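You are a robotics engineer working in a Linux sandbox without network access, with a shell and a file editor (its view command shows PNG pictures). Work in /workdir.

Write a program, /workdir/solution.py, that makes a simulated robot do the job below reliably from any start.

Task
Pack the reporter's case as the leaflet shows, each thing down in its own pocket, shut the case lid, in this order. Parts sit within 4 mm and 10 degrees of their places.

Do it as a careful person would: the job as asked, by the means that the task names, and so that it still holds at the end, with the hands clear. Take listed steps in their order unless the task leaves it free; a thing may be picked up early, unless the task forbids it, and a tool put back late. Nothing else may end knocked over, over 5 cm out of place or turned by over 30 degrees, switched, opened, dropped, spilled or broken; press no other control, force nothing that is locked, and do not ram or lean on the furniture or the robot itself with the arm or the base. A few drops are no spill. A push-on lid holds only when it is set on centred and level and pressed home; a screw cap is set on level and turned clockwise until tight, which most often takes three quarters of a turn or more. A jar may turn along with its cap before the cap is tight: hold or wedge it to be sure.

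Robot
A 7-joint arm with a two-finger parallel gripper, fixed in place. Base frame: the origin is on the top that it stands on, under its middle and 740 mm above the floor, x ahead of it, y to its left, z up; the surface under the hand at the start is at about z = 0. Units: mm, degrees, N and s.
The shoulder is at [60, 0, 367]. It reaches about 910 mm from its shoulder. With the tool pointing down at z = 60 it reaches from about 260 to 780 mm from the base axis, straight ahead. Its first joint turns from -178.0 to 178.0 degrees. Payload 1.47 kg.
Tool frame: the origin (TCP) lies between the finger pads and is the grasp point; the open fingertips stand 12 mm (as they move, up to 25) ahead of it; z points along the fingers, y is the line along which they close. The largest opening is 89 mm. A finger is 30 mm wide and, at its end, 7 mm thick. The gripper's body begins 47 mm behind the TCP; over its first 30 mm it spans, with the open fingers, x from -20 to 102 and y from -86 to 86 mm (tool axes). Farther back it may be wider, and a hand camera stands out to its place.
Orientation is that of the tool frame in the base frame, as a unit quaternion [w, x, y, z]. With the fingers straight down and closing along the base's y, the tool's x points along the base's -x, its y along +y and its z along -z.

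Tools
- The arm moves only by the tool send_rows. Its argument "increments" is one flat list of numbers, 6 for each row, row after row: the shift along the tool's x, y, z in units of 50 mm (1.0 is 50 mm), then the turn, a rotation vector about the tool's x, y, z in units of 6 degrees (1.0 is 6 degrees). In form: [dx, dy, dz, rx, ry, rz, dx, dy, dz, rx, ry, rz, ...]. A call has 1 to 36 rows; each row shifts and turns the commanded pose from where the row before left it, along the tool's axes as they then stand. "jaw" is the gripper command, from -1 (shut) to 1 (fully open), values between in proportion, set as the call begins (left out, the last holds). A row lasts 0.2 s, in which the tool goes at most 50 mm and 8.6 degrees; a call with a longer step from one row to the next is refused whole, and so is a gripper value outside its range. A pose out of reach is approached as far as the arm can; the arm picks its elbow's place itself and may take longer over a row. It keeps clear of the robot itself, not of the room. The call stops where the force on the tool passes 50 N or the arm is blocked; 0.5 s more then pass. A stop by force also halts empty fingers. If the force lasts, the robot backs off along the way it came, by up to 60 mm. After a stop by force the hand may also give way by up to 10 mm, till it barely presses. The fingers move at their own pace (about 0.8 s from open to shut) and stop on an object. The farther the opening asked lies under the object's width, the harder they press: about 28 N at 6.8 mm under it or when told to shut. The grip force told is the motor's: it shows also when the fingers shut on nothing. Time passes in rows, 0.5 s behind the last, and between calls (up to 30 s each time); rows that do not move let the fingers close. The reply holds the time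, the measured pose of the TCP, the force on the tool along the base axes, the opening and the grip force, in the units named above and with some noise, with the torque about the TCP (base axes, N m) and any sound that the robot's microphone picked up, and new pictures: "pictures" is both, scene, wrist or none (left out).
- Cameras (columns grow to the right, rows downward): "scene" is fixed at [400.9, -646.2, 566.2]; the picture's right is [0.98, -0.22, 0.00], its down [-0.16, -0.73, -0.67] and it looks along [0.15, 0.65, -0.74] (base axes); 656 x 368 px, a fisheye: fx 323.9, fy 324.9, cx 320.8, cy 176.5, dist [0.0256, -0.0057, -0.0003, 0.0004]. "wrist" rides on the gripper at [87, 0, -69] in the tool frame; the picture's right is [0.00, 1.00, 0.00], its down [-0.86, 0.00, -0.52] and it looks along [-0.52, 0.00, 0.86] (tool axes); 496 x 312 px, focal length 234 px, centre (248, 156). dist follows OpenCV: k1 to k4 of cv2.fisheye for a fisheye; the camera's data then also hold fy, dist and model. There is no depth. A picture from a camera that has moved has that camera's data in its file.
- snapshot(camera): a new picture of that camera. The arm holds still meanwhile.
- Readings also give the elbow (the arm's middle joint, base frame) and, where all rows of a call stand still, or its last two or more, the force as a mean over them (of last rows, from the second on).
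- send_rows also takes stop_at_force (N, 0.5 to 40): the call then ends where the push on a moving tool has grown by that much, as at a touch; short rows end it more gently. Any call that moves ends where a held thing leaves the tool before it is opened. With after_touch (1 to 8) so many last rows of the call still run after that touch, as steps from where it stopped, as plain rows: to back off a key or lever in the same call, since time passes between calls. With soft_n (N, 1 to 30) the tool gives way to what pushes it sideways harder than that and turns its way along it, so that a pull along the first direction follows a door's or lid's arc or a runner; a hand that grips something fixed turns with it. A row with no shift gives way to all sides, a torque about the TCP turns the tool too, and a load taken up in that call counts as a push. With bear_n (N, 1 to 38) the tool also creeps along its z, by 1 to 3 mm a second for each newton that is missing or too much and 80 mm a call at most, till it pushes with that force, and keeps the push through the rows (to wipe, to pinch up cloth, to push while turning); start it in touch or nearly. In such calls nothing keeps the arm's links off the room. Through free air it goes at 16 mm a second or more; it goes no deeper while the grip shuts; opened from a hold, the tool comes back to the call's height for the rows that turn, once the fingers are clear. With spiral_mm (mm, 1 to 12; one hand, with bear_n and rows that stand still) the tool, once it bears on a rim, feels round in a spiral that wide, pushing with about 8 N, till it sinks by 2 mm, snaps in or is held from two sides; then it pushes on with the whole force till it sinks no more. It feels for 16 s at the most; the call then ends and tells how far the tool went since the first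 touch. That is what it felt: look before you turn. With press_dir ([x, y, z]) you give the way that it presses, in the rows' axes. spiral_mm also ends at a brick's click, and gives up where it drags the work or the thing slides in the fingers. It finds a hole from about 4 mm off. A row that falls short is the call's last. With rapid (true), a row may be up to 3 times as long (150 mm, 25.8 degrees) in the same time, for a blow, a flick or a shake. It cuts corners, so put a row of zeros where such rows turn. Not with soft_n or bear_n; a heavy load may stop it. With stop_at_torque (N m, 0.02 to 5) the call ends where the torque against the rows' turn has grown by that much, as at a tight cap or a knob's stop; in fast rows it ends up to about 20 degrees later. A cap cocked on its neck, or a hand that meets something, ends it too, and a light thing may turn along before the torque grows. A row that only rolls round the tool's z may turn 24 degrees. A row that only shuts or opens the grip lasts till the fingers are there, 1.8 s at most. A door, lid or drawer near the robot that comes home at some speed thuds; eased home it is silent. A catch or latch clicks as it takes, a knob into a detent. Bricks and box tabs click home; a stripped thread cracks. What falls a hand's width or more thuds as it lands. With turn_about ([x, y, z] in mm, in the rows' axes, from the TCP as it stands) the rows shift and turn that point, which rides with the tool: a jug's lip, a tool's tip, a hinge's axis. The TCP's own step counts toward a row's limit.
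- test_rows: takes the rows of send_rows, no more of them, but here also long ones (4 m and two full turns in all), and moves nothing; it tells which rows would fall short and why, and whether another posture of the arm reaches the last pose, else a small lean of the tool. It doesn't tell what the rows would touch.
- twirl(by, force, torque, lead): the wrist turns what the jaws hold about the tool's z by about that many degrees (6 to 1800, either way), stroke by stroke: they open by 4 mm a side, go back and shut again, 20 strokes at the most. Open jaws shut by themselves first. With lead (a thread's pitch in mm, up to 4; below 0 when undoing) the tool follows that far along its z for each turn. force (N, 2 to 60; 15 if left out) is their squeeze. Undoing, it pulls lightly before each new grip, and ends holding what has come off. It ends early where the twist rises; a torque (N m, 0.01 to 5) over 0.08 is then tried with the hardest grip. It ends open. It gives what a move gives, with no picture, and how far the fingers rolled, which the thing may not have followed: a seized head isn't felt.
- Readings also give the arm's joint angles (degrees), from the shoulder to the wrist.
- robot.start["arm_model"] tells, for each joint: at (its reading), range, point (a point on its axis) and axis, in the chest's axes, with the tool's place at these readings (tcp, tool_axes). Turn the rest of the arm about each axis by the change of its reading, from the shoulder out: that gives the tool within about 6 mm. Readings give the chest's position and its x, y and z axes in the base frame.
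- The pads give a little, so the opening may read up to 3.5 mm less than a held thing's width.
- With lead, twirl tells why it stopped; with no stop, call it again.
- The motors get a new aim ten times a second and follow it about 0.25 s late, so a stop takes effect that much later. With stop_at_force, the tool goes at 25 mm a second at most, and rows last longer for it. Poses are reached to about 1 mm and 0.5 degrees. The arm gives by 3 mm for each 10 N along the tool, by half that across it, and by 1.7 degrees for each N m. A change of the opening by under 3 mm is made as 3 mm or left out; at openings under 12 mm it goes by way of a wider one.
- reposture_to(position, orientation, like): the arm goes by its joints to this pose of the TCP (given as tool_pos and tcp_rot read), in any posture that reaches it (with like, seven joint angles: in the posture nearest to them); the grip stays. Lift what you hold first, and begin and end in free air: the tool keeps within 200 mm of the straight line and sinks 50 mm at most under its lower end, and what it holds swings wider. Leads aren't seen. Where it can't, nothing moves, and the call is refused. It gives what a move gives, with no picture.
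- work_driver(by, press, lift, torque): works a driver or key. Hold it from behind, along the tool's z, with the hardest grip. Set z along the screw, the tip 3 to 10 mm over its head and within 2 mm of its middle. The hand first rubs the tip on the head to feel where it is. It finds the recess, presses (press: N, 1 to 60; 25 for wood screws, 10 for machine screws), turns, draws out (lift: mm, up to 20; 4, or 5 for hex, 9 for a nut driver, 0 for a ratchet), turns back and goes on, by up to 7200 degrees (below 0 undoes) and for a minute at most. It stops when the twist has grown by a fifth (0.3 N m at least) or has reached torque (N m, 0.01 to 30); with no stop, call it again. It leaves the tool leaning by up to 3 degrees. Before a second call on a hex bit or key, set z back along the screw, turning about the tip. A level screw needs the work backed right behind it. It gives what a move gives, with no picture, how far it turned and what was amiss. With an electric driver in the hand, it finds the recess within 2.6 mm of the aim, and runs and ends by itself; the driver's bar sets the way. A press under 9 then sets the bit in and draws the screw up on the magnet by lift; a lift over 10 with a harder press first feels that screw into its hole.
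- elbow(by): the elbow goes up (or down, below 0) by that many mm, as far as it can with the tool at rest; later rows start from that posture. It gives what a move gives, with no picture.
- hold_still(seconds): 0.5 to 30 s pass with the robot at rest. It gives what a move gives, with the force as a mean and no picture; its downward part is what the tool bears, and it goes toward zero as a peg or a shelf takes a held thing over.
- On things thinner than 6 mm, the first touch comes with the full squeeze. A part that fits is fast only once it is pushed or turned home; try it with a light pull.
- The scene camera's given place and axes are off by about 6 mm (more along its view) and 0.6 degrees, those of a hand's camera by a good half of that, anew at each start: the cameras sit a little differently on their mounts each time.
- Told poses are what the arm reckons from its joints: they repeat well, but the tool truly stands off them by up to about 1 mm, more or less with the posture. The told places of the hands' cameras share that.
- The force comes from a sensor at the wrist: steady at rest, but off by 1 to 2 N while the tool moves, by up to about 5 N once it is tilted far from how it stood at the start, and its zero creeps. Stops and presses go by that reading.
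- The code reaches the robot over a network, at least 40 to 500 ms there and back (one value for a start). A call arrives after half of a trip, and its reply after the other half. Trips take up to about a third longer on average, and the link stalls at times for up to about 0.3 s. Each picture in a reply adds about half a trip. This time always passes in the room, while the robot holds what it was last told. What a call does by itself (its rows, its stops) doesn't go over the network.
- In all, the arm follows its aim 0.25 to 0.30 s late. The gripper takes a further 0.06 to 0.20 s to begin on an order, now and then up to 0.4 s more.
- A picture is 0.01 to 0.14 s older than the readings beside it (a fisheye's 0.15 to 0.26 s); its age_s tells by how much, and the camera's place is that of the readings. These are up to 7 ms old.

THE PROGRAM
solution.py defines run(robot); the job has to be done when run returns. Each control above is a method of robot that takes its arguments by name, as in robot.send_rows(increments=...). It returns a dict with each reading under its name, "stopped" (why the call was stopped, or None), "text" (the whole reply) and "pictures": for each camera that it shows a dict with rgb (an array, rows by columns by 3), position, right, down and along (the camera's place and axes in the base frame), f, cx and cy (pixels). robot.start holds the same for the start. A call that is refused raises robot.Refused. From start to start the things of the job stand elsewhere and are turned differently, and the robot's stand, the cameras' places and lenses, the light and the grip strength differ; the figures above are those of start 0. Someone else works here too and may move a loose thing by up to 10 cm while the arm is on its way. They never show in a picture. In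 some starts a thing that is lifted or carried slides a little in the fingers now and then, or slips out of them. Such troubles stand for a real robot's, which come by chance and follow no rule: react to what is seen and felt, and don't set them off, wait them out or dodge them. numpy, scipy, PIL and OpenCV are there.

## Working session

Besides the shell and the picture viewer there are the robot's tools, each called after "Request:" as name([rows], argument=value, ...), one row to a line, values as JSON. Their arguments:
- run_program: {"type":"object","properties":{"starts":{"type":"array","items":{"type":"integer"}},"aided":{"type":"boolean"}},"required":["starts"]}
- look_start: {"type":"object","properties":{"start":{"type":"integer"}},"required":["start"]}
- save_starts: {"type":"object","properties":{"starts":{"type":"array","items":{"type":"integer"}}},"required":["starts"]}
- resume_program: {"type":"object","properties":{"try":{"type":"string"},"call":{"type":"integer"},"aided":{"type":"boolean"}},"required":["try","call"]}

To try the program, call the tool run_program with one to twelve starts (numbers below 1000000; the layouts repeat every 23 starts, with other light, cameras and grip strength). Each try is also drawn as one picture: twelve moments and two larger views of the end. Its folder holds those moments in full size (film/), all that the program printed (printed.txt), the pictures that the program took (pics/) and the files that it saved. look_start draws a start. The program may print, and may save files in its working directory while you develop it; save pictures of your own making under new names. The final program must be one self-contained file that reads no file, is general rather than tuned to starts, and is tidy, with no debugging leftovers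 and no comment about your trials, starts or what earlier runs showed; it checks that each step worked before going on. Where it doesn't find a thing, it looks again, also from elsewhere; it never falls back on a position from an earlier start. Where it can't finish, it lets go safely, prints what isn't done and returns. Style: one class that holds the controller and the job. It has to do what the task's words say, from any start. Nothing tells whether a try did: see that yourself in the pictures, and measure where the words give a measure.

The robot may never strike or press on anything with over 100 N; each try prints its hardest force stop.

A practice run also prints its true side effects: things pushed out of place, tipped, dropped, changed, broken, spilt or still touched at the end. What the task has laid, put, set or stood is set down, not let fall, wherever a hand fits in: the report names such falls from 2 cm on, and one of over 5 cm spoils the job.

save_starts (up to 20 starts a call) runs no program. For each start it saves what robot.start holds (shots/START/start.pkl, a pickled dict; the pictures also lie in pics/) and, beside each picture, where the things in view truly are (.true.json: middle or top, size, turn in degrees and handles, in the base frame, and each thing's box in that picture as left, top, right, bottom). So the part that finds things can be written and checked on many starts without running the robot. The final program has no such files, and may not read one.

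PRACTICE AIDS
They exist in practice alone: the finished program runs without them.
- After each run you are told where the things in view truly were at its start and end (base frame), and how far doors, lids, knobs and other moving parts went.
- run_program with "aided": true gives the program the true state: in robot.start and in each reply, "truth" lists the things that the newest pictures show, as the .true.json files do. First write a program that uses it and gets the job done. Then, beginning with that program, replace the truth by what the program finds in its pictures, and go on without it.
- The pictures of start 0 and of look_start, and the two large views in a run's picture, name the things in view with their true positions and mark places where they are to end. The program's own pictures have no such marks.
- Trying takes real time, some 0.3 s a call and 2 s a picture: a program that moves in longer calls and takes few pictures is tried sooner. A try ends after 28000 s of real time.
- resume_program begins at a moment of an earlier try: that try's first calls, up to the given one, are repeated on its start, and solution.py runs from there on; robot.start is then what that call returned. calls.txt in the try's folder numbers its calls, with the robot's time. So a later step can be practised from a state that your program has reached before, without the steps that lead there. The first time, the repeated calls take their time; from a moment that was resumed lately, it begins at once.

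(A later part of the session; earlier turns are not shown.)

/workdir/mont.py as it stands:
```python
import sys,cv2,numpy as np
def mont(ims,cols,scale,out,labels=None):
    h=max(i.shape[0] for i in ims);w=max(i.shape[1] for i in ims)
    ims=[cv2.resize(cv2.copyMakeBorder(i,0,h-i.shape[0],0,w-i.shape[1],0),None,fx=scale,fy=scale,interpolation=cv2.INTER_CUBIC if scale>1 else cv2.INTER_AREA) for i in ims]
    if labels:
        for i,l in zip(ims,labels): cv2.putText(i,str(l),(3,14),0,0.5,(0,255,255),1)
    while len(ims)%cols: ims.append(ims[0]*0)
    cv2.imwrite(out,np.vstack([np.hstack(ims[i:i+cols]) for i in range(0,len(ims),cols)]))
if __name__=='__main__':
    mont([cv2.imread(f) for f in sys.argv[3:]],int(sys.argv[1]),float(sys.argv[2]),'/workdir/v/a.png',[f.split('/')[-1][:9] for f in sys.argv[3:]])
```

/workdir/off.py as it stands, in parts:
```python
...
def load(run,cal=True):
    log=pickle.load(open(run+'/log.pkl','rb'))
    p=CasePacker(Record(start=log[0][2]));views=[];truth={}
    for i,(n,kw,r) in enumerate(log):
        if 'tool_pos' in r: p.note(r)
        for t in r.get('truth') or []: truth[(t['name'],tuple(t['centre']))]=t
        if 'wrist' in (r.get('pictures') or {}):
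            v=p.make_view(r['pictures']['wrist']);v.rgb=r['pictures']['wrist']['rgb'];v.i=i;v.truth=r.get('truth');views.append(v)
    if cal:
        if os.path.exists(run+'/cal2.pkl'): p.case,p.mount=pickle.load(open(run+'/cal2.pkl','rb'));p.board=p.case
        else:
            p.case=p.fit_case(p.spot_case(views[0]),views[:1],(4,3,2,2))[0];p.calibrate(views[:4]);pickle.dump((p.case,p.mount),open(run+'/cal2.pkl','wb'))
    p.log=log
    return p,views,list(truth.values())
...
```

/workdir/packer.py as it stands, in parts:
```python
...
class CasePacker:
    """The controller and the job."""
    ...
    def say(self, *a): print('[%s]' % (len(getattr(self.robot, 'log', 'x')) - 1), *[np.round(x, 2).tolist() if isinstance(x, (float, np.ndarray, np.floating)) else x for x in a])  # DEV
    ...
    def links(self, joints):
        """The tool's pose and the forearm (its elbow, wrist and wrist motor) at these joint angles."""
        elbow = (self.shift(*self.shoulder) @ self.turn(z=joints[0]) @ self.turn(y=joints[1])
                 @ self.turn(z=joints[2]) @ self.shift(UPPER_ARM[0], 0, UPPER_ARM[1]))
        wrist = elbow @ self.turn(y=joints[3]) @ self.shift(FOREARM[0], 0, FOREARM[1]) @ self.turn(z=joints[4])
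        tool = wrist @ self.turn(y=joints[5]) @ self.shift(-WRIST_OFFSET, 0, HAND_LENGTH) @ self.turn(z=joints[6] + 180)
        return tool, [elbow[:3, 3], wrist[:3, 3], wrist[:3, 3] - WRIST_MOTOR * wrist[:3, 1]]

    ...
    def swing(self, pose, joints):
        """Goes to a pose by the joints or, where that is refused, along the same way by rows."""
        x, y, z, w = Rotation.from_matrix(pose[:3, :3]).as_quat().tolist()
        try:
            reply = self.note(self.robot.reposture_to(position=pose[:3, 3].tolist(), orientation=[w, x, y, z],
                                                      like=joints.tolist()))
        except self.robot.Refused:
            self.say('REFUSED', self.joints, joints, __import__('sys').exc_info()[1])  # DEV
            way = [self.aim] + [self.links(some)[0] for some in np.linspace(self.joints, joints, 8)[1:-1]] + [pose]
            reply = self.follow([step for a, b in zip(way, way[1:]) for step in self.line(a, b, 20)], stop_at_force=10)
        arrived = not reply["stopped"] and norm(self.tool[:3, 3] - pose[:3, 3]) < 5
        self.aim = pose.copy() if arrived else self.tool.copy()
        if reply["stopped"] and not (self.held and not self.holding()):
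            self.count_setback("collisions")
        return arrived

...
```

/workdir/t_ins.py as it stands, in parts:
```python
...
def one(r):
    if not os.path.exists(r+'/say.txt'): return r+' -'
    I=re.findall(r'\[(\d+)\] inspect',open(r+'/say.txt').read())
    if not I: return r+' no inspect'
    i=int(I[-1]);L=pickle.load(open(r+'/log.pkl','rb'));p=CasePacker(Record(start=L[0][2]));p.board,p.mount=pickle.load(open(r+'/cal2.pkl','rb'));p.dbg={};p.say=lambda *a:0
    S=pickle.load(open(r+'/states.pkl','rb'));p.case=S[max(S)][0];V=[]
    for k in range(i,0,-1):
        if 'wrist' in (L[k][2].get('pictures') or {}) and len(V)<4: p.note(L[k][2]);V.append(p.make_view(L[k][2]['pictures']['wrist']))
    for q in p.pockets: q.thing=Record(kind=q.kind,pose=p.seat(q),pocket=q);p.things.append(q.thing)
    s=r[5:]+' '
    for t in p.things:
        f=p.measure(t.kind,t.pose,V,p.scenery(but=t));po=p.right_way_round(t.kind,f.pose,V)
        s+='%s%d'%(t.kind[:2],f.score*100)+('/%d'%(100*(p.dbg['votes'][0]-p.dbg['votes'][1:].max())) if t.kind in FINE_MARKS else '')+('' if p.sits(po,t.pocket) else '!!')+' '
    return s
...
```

View /workdir/v/a.png

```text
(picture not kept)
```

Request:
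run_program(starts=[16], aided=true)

```text
start 16: the program ran to its end; ended at 279 s after 117 calls; force stops 0; side effects: none; picture: runs/027_start16/film.png
truly, at the start (base frame, mm): field recorder middle [734.0, 48.0, 25.0], turned -28.0 degrees; interview microphone middle [636.0, -100.0, 26.0], turned 135.0 degrees; teal battery pack middle [745.0, -83.0, 25.0], turned -62.0 degrees; green spare cell middle [523.0, -128.0, 35.0], turned 92.0 degrees; green spare cell middle [607.0, -127.0, 35.0], turned -59.0 degrees; green spare cell middle [488.0, -95.0, 35.0], turned 168.0 degrees; green spare cell middle [609.0, -197.0, 35.0], turned 82.0 degrees; barrel adaptor middle [144.0, 356.0, 36.0], turned -107.0 degrees; barrel adaptor middle [184.0, 375.0, 36.0], turned 4.0 degrees; barrel adaptor middle [129.0, 318.0, 36.0], turned -126.0 degrees; red card wallet middle [329.0, 265.0, 31.0], turned -20.0 degrees; blue card wallet middle [187.0, 307.0, 31.0], turned -135.0 degrees; white card wallet middle [515.0, 358.0, 6.0], turned -134.0 degrees; gaffer tape roll middle [267.0, 446.0, 23.0], turned -156.0 degrees; purple earphone pod middle [293.0, 365.0, 23.0], turned -121.0 degrees; yellow wind muff middle [411.0, 365.0, 33.0], turned -40.0 degrees
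truly, at the end (base frame, mm): field recorder middle [734.0, 48.0, 25.0], turned -28.0 degrees; interview microphone middle [636.0, -100.0, 26.0], turned 135.0 degrees; teal battery pack middle [745.0, -83.0, 25.0], turned -62.0 degrees; barrel adaptor middle [144.0, 356.0, 36.0], turned -107.0 degrees; barrel adaptor middle [184.0, 375.0, 36.0], turned 4.0 degrees; barrel adaptor middle [129.0, 318.0, 36.0], turned -126.0 degrees; red card wallet middle [329.0, 265.0, 31.0], turned -20.0 degrees; blue card wallet middle [187.0, 307.0, 31.0], turned -135.0 degrees; white card wallet middle [515.0, 358.0, 6.0], turned -134.0 degrees; gaffer tape roll middle [267.0, 446.0, 23.0], turned -156.0 degrees; purple earphone pod middle [293.0, 365.0, 23.0], turned -121.0 degrees; yellow wind muff middle [412.0, 366.0, 33.0], turned -32.0 degrees; news cube middle [362.0, 454.0, 27.0], turned -101.0 degrees; case lid middle [372.0, 40.0, 142.0], turned to 105.0 degrees (shut 0.0, open 105.0); orange reporter case middle [490.0, 158.0, 30.0], turned 135.0 degrees; grey parts board middle [474.0, 142.0, 14.0], turned 135.0 degrees
truly, parts that move: case lid turns from 0 (shut) to 105 (open) degrees: 105 at the start, 105 to 105 on the way, 105 at the end
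28 [(32.8, 2.4), (30.0, 4.9)] d0.9 | 31 [(32.0, 6.3), (31.6, 3.2)] d0.4 | 33 [(31.6, 3.7), (31.6, 3.8)] d0.3 | 28 [(32.0, 10.0), (28.1, 0.1)] d0.0 MB 109 582 582
```

```bash
cd /workdir && export OMP_NUM_THREADS=1; cat > t_x.py <<'E'
from off import *
import re
for r in sorted(glob.glob('runs/025*')):
    if not os.path.exists(r+'/say.txt'): continue
    M=re.findall(r'\[(\d+)\] REFUSED (\[.*?\]) (\[.*?\])',open(r+'/say.txt').read())
    if not M: continue
    L=pickle.load(open(r+'/log.pkl','rb'));p=CasePacker(Record(start=L[0][2]))
    def dev(a,b):
        P=np.array([p.links(j)[0][:3,3] for j in np.linspace(a,b,30)]);u=P[-1]-P[0];t=np.clip((P-P[0])@u/(u@u+1e-9),0,1)
        return norm(P-P[0]-t[:,None]*u,axis=1).max(),min(P[0,2],P[-1,2])-P[:,2].min()
    for i,a,b in M:
        a,b=np.array(eval(a)),np.array(eval(b));print(r[-2:],i,a.round().astype(int),b.round().astype(int),'dev %d sink %d'%dev(a,b),'then off %d'%np.abs(L[int(i)+1][2]['joint angles']-b).max())
    D=np.array([(*dev(L[i-1][2]['joint angles'],L[i][2]['joint angles']),np.abs(np.subtract(L[i][1]['like'],L[i][2]['joint angles'])).max()) for i in range(len(L)) if L[i][0]=='reposture_to' and not L[i][2]['stopped']])
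    print('   accepted max',D.max(0).round(),'n off>15:',(D[:,2]>15).sum(),len(D))
    del L
E
python3 t_x.py
```

```text
12 302 [ 98  22   1 162   8 -42   1] [ 81 -13   0 157 -77  -5  70] dev 64 sink 0 then off 6
   accepted max [146.  11.   7.] n off>15: 0 102
16 88 [ -10   40  -12   97 -110  -32  -97] [ 22  57   0  97  88 -50 -58] dev 226 sink 0 then off 15
16 355 [ 13  38  -1 106 -68  33 115] [ 23  65   0  58 -47  86 -51] dev 32 sink 0 then off 11
   accepted max [138.  35.   8.] n off>15: 0 205
17 98 [-50  20  -2 116  28  17 142] [-29  40   0  88 -63  76 118] dev 80 sink 64 then off 19
17 211 [-58  35  -2 104  17  46 107] [ -73   51    0   90   61   75 -141] dev 25 sink 18 then off 62
17 516 [-62  40  -2  99  42  54  74] [ -74   49    0   90   60   76 -140] dev 5 sink 3 then off 40
   accepted max [156.  37.  10.] n off>15: 0 158
18 307 [-55  39   2 104 -56  29 -82] [-38  57   0  81 -64  73 135] dev 15 sink 14 then off 39
18 947 [ -38   32   -1  129 -104  -39   31] [ -20    4    0  144   74   33 -125] dev 171 sink 0 then off 91
   accepted max [262.  90.  17.] n off>15: 1 366
20 87 [ -26   38    1  109  -93  -34 -130] [ 18  55   0  77 -52  74  94] dev 102 sink 8 then off 66
20 387 [ 72  31  -3 118 -45  62 148] [34 42  0 95 24 84 23] dev 48 sink 13 then off 20
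   accepted max [252.  77.   9.] n off>15: 0 122
21 306 [ 32  38   1 100 -29  62 -39] [ 39  51   0  90 -42  88 150] dev 7 sink 6 then off 39
21 517 [ -28    9    1  151   73   47 -152] [  4  37   0 101  -8  87  -8] dev 49 sink 0 then off 10
21 593 [  0  12  -2 138 -34  54   9] [ -12    4    0  149   44   34 -126] dev 32 sink 12 then off 8
   accepted max [182.  43.  15.] n off>15: 1 198
```

```bash
cd /workdir && ls && wc -l src/*.py
```

```text
__pycache__
build.sh
cam.py
dev
dr.py
ed.py
fallback_024.py
fitcase.py
mont.py
off.py
ortho.py
packer.py
pics
runs
shots
solution.py
src
src_024
start0
sy.sh
t_avg.py
t_cal.py
t_case.py
t_crop.py
t_d0.py
t_dbg.py
t_det.py
t_dg.py
t_dp.py
t_drop.py
t_dt.py
t_dv.py
t_grip.py
t_h.py
t_hold.py
t_ins.py
t_lay.py
t_plan.py
t_plan2.py
t_prof.py
t_rec.py
t_tr.py
t_trk.py
t_wall.py
t_x.py
t_y.py
t_z.py
tr.py
v
   179 src/00_head.py
   126 src/10_geom.py
   108 src/20_arm.py
   124 src/30_move.py
   133 src/40_see.py
   142 src/50_case.py
   425 src/60_parts.py
   111 src/65_hunt.py
   174 src/70_plan.py
   380 src/80_job.py
     4 src/99_tail.py
  1906 total
```

```bash
cd /workdir && cat src/00_head.py src/30_move.py
```

```text
"""Packs the reporter's case as its leaflet shows and shuts the lid.

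Lengths are in mm, angles in degrees, poses are 4 x 4 matrices. The case frame lies on the table
under the case, with x from the hinge to the handle and y along the hinge.
"""
from functools import lru_cache
from itertools import islice, product
from types import SimpleNamespace as Record

import cv2
import numpy as np
from numpy.linalg import inv, norm
from scipy import ndimage
from scipy.spatial.transform import Rotation

UP = np.array([0.0, 0.0, 1.0])

# The arm: upper arm and forearm as (offset, length), then the wrist and the hand.
UPPER_ARM, FOREARM = (52.5, 293.0), (-77.5, 342.5)
WRIST_OFFSET, WRIST_MOTOR, HAND_LENGTH = 76.0, 50.0, 247.0
FULL_OPENING = 89.0

# The case and the board that it stands on.
BOARD_TOP, RACK_FLOOR, CRADLE_FLOOR, RACK_TOP, FOAM_TOP = 10.0, 14.0, 15.7, 28.0, 48.0
BOARD_SIZE = (314.0, 800.0)
CASE_MIDDLE, CASE_SIZE = (5.0, 0.0, 29.25), (190.0, 310.0, 38.5)
HINGE, LID_OPEN, SHUT_LID_TOP = (-94.0, 0.0, 50.0), 105.0, 81.0
LID_PARTS = [((99, 0, 18), (190, 310, 36)), ((202, 0, 17), (16, 70, 14))]
RACKS = [((-120, -280, 19), (34, 170, 18)), ((-120, 280, 19), (36, 150, 18)),
         ((-45, 280, 19), (50, 150, 18))]
CRADLE = [((-56, -226, 19), (37, 12, 18)), ((-56, -344, 19), (37, 12, 18))]
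NOTCH = [(0, 0, (300, 500, 68)), (-46, 0, (40, 400, 96)), (96, 0, (140, 400, 96)),
         (0, -68, (80, 100, 96)), (0, 118, (80, 200, 96))]

# Where the parts lie, beside the case, as (x from, x to, y from, y to), and how high they are carried.
SIDES = [(-215, 190, -450, -160), (-160, 190, 160, 480)]
INSIDE, ALONGSIDE, EVERYWHERE = (-80, 90, -140, 145), (-215, 190, -450, 480), (-280, 200, -560, 560)
CARRY_HEIGHT = 88.0

# How far the hand stands back before it takes a part, and how much wider it opens to let go.
APPROACH, RELEASE = 48.0, 4.0

# The opening asked for a soft part, which the full grip would squash.
SOFT_GRIP = {"muff": 28.0}

# Where a part that has met its pocket's rim is tried next, round the place that the camera gives.
TAPS = [(0, 0), (0, 0), (1.3, 0), (-1.3, 0), (0.6, 1.2), (-0.6, -1.2), (-0.6, 1.2), (0.6, -1.2), (2.6, 0), (-2.6, 0)]

# The pull (N) on a part that sticks, the arm's give (mm/N) along the tool's axes, and when to give up.
FREEING_PULL, ARM_GIVE = 21.0, (0.15, 0.15, 0.3)
MOST_SETBACKS = {"searches": 30, "collisions": 2}

# The parts, in their own frames: z is the axis of a round part and points up in a packed box.
SHAPES = {
    "battery": ("box", (100, 24, 30)), "microphone": ("round", (21, 21, 180)),
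    "recorder": ("box", (108, 50, 30)), "cell": ("round", (14, 14, 49)),
    "adaptor": ("round", (19, 19, 52)), "white wallet": ("box", (32, 12, 42)),
    "blue wallet": ("box", (32, 12, 42)), "red wallet": ("box", (32, 12, 42)),
    "cube": ("box", (38, 38, 34)), "muff": ("round", (40, 40, 46)),
    "pod": ("round", (40, 40, 26)), "tape": ("round", (42, 42, 25)),
}

# How the parts look: the profiles (z, radius) of the round ones, and the bevels of the boxes.
PROFILES = {
    "microphone": [(-90, 9.6), (30, 10.5), (90, 10.5)],
    "cell": [(-23.9, 7), (23.6, 7)],
    "adaptor": [(-25.2, 9.5), (25.6, 9.5)],
    "muff": [(-23, 16), (-19.8, 20), (10, 20), (20, 16.5)],
    "pod": [(-13, 17.5), (-11, 19.7), (10.5, 20), (13, 18)],
}
BEVELS = {"recorder": 2.8, "battery": 3.2}

# Printed edges, each with 1 where it is lighter inside or above, -1 where darker and 0 where either:
# panels (x from, x to, half width) and discs (x, radius) on the top, and bands (z) round the side.
PANELS = {"recorder": [(-51, -22, 20, 1), (-11.2, 28.2, 17.3, 1)]}
DISCS = {"recorder": [(39.3, 7, 0)], "cube": [(0, 11, -1)], "tape": [(0, 11, -1)], "adaptor": [(0, 7.7, -1)]}
BANDS = {"adaptor": [(3.7, -1), (15, 1)], "cell": [(11.1, 0)], "microphone": [(30, 1)]}


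def ring(radius, z, count=8):
    return [(radius * np.cos(a), radius * np.sin(a), z) for a in np.arange(count) * 2 * np.pi / count]


def flank(radius, *heights):
    return [(radius * np.cos(a), radius * np.sin(a), z) for z in heights for a in (-0.7, 0, 0.7)]


# The tones seen at points of a part, and contrasts as (face, dark points, light points).
# A round part is taken with its x towards the camera. White counts only on top, where the light falls.
PLAIN = {"battery": "teal", "blue wallet": "blue", "red wallet": "red", "muff": "yellow", "pod": "purple"}
TONES = {
    **{kind: [(tone, np.array(list(product((-0.27, 0.27), repeat=3))) * SHAPES[kind][1])]
       for kind, tone in PLAIN.items()},
    "white wallet": [("white", [(x * s, y * s, z * s) for s in (-1, 1) for a in (-10, 0, 10)
                                for x, y, z in ((a, 0, 21), (a, 6, 14), (a, 6, -14), (16, 0, a))])],
    "recorder": [("red", [(39, 0, 15)]), ("grey", [(x, 0, 0) for x in (-40, -20)])],
    "microphone": [("grey", [(0, 0, z) for z in range(-75, 80, 25)])],
    "cell": [("green", flank(6, -18, -10, -2, 8)), ("bare", [(0, 0, 22)])],
    "adaptor": [("grey", [(0, 0, -15), (0, 0, 5), (0, 0, 22)])],
    "cube": [("white", [point for point in product((-17, -13, 13, 17), repeat=3) if np.abs(point).sum() == 43])],
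    "tape": [("grey", ring(17, 12.4)), ("core", ring(7, 12.5))],
}
CONTRASTS = {
    "recorder": [((0, 0, 1), [(x, y, 15) for x in (-16.5, -16.5, 33) for y in (-13, 13)],
                  [(x, y, 15) for x in (-30, -5, 22) for y in (-13, 13)])],
    "microphone": [((1, 0, 0), flank(10, -70, -30, 0, 22), flank(10, 35, 50, 70, 85))],
    "adaptor": [((0, 0, 1), ring(5.8, 26), ring(8.5, 26)), ((0, 0, 1), ring(13, 26), ring(8.5, 26)),
                ((1, 0, 0), flank(9.5, 7, 9, 12), flank(9.5, -15, -1, 20))],
    "cube": [((0, 0, 1), ring(6, 17), ring(15, 17))],
    "tape": [((0, 0, 1), ring(6, 12.5), ring(17, 12.5))],
}

# Contrasts too fine to search by, which tell a part's ends apart: a wallet's seam, a battery's dots,
# a pod's zip, a cube's lettering, the metal beyond a cell's sleeve.
SEAM = [(face, [(x, y, z) for z in (11, 11)], [(x, y, z) for z in (8, 14)])
        for x, y, face in [(16 * s, y, (s, 0, 0)) for s in (-1, 1) for y in (-2, 0, 2)]
        + [(x, 6 * s, (0, s, 0)) for s in (-1, 1) for x in range(-12, 13, 4)]]
FINE_MARKS = {
    **{kind: SEAM for kind in SHAPES if "wallet" in kind},
    "battery": [((0, 0, 1), [(x, 6, 15) for x in range(20, 39, 2)], [(x, 0, 15) for x in range(20, 39, 2)])],
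    "pod": [((x, y, 0), [(20 * x, 20 * y, 3)] * 2, [(20 * x, 20 * y, z) for z in (0, 6)]) for x, y, _ in ring(1, 0, 24)],
    "cube": [((x, y, 0), *([(19 * x + a * y, 19 * y + a * x, z) for a in range(-10, 11, 2) for z in heights]
                           for heights in ((5, 7), (-1, 13)))) for x, y, _ in ring(1, 0, 4)],
}
SLEEVE_MIDDLE = -6.9
BARE_METAL = [(np.sqrt(49 - y * y), y, z) for z in (15, 18, 21) for y in range(-5, 6)]

# What a search for a part looks for first: a tone, or else many edges, at a point of it, or else on top.
CUES = {**{kind: (tone, (0, 0, 0)) for kind, tone in PLAIN.items()}, "white wallet": ("white", None),
        "recorder": ("red", (39, 0, 15)), "microphone": (None, (0, 0, 60)), "cell": ("green", (0, 0, -6)),
        "adaptor": (None, (0, 0, 20)), "cube": ("white", (13, 13, 17)), "tape": (None, (0, 0, 10))}
HUES = {"red": (2, 14), "yellow": (54, 26), "green": (128, 40), "teal": (186, 22), "blue": (217, 22),
        "purple": (275, 30), "core": (28, 25)}

# The rounds in which poses of a tumbled part are improved: how many are kept, the stride and the blur (pixels).
TRIALS = [(600, 3, 3), (400, 2.5, 2), (300, 2, 2), (200, 1.5, 2), (150, 1.5, 0.8), (100, 1, 0.8), (60, 1, 0.8),
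          (60, 0.7, 0.8)]

# The match that a part has to reach, more where racks or other parts can look somewhat like it,
# and what is added to that in each round of a search.
CLEAR_MATCH = {**dict.fromkeys(SHAPES, 0.35), "white wallet": 0.68, "cube": 0.62, "red wallet": 0.55,
               "adaptor": 0.47, "recorder": 0.47, "tape": 0.47, "microphone": 0.42}
MARGINS = (0.08, 0.0, -0.06)

# The leaflet's steps: for each pocket its part, its middle (x, y) and the height of its floor.
LEAFLET = [
    [("battery", -3, -86, 34), ("microphone", -55, -52, 34), ("recorder", 59, -86, 34)],
    [("cell", x, -3, 18) for x in (-15, 15, 45, 75)] + [("adaptor", x, 35, 18) for x in (-11, 29, 69)],
    [("white wallet", 73, 73, 24), ("blue wallet", 32, 73, 24), ("red wallet", -9, 73, 24)],
    [("cube", 65, 124, 32), ("muff", 3, 124, 24), ("pod", -57, 124, 37), ("tape", -57, 68, 37)],
]


class CasePacker:
    """The controller and the job."""

    def __init__(self, robot):
        self.robot = robot
        model = robot.start["arm_model"]
        self.shoulder = np.add(robot.start["chest position"], model["point"][0])
        self.joint_range = np.array(model["range"], float)
        self.note(robot.start)
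        self.aim = self.tool.copy()
        self.mount = np.eye(4)
        self.lens = inv(self.tool) @ self.camera_pose(robot.start["pictures"]["wrist"])
        self.first_view = self.make_view(robot.start["pictures"]["wrist"])
        self.case = self.board = None
        self.lid_angle = LID_OPEN
        self.things, self.held = [], None
        self.case_views, self.barred = [], []
        self.random = np.random.default_rng(0)
        self.setbacks = dict.fromkeys(MOST_SETBACKS, 0)
        self.steps = [[Record(kind=kind, x=x, y=y, floor=floor, thing=None)
                       for kind, x, y, floor in step] for step in LEAFLET]
        self.pockets = [pocket for step in self.steps for pocket in step]

    def say(self, *a): print('[%s]' % (len(getattr(self.robot, 'log', 'x')) - 1), *[np.round(x, 2).tolist() if isinstance(x, (float, np.ndarray, np.floating)) else x for x in a])  # DEV
    dbg = {}  # DEV
    def rec(self, tag, kind, pose, view): self.dbg.setdefault('rec', []).append((tag, kind, pose.copy(), len(self.robot.log) - 1, self.case.copy(), [(t.kind, t.pose.copy(), bool(t.pocket)) for t in self.things if t is not self.held]))  # DEV
    # ------------------------------------------------------------------ moving

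    def note(self, reply):
        """Keeps the readings of a reply."""
        w, x, y, z = reply["tcp_rot"]
        self.tool = self.shift(*reply["tool_pos"])
        self.tool[:3, :3] = Rotation.from_quat([x, y, z, w]).as_matrix()
        self.joints = np.array(reply["joint angles"], float)
        self.opening, self.squeeze = reply["grip_width"], reply["grip_force"]
        self.wrench = np.array([*reply["contact_force"], *reply["torque"]], float)
        return reply

    def count_setback(self, kind):
        self.setbacks[kind] += 1
        if self.setbacks[kind] > MOST_SETBACKS[kind]:
            raise RuntimeError(f"too many {kind}")

    def follow(self, poses, **options):
        """Sends one row for each pose. The rows count from the last commanded pose, self.aim."""
        reply = None
        for first in range(0, len(poses), 36):
            rows = []
            for pose in poses[first:first + 36]:
                rows += list((inv(self.aim) @ pose)[:3, 3] / 50) + list(self.turn_between(self.aim, pose) / 6)
                self.aim = pose
            reply = self.note(self.robot.send_rows(increments=[float(value) for value in rows], **options))
            if reply["stopped"] or norm(self.aim[:3, 3] - self.tool[:3, 3]) > 15:
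                self.aim = self.tool.copy()
                break
        return reply

    def line(self, start, goal, step):
        """Poses along the straight way from start to goal, one for each row."""
        way, turn = goal[:3, 3] - start[:3, 3], self.turn_between(start, goal)
        count = int(np.ceil(max(norm(way) / step, norm(turn) / 6, 1)))
        shares = np.arange(1, count + 1) / count
        return [self.shift(*way * share) @ start @ self.turn(*turn * share) for share in shares]

    def glide(self, goal, step=20.0, **options):
        return self.follow(self.line(self.aim, goal, step), **options)

    def pause(self, rows=1, **options):
        return self.follow([self.aim] * rows, **options)

    def set_jaws(self, opening):
        return self.pause(jaw=float(np.clip(2 * opening / FULL_OPENING - 1, -1, 1)))

    def touch(self, goal, force=5.0, step=5.0):
        """Goes gently towards the goal. Returns how far short of it a touch has stopped the tool."""
        way = goal[:3, 3] - self.aim[:3, 3]
        way /= norm(way) + 1e-9
        if not self.glide(goal, step, stop_at_force=force)["stopped"]:
            return 0.0
        short = way @ (goal[:3, 3] - self.tool[:3, 3])
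        self.aim = self.shift(*-short * way) @ goal
        return short

    def rise(self):
        """Lifts the hand straight up till it, or what it holds, is above all parts."""
        lift = CARRY_HEIGHT - self.carry(self.tool, self.load_balls()[:, :3])[:, 2].min()
        if lift > 3:
            eased = self.shift(0, 0, min(12, lift)) @ self.aim
            self.follow(self.line(self.aim, eased, 6) + self.line(eased, self.shift(0, 0, lift) @ self.aim, 20))

    def load_balls(self):
        """The hand with what it holds."""
        balls = self.hand_balls(self.opening)
        return np.vstack([balls, self.part_balls(self.held.kind, self.held.grip)]) if self.held else balls

    def swing_room(self, start, end, balls, solids):
        """How close the arm comes to things while its joints go evenly from start to end."""
        reach = norm(self.links(start)[0][:3, 3] - self.links(end)[0][:3, 3])
        count = 3 + int(max(reach / 12, np.abs(end - start).max() / 6))
        tools, forearms = map(np.array, zip(*map(self.links, np.linspace(start, end, count))))
        return np.minimum(self.hand_room(tools, balls, solids), self.arm_room(forearms, solids))

    def route(self, goal):
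        """Stations (pose, joints) of the shortest way to the goal that keeps clear of everything."""
        balls, solids = self.load_balls(), self.scenery() + self.ground()

        def raised(pose, height, ahead):
            back = max(0.0, ahead - self.carry(inv(self.case), pose[:3, 3])[0])
            return self.shift(*(UP * max(0.0, height - pose[2, 3]) + back * self.case[:3, 0])) @ pose

        ways = [[goal]]
        for height, ahead in product((130, 180, 250, 330), (-999, 40)):
            leave, arrive = raised(self.tool, height, ahead), raised(goal, height, ahead)
            ways += [[leave, goal], [arrive, goal], [leave, arrive, goal]]
        best, best_room = None, -np.inf
        for way in ways:
            arm = self.postures(np.array(way))
            if not arm.usable.all():
                continue
            joints = [self.joints, *arm.joints]
            room = np.concatenate([self.swing_room(a, b, balls, solids) for a, b in zip(joints, joints[1:])])
            order = np.arange(len(room))
            wanted = np.minimum(20, np.minimum(room[0] - 2 + 2 * order, room[-1] - 2 + 2 * order[::-1]))
            if (room - wanted).min() > best_room:
                best, best_room = list(zip(way, arm.joints)), (room - wanted).min()
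            if best_room >= 0:
                break
        return best if best_room > -12 else None

    def travel(self, goal):
        """Goes through free air to a pose, with the elbow up. Tells whether it got there."""
        stations = self.route(goal)
        return stations is not None and all(self.swing(pose, joints) for pose, joints in stations)

    def swing(self, pose, joints):
        """Goes to a pose by the joints or, where that is refused, along the same way by rows."""
        x, y, z, w = Rotation.from_matrix(pose[:3, :3]).as_quat().tolist()
        try:
            reply = self.note(self.robot.reposture_to(position=pose[:3, 3].tolist(), orientation=[w, x, y, z],
                                                      like=joints.tolist()))
        except self.robot.Refused:
            self.say('REFUSED', self.joints, joints, __import__('sys').exc_info()[1])  # DEV
            way = [self.aim] + [self.links(some)[0] for some in np.linspace(self.joints, joints, 8)[1:-1]] + [pose]
            reply = self.follow([step for a, b in zip(way, way[1:]) for step in self.line(a, b, 20)], stop_at_force=10)
        arrived = not reply["stopped"] and norm(self.tool[:3, 3] - pose[:3, 3]) < 5
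        self.aim = pose.copy() if arrived else self.tool.copy()
        if reply["stopped"] and not (self.held and not self.holding()):
            self.count_setback("collisions")
        return arrived
```

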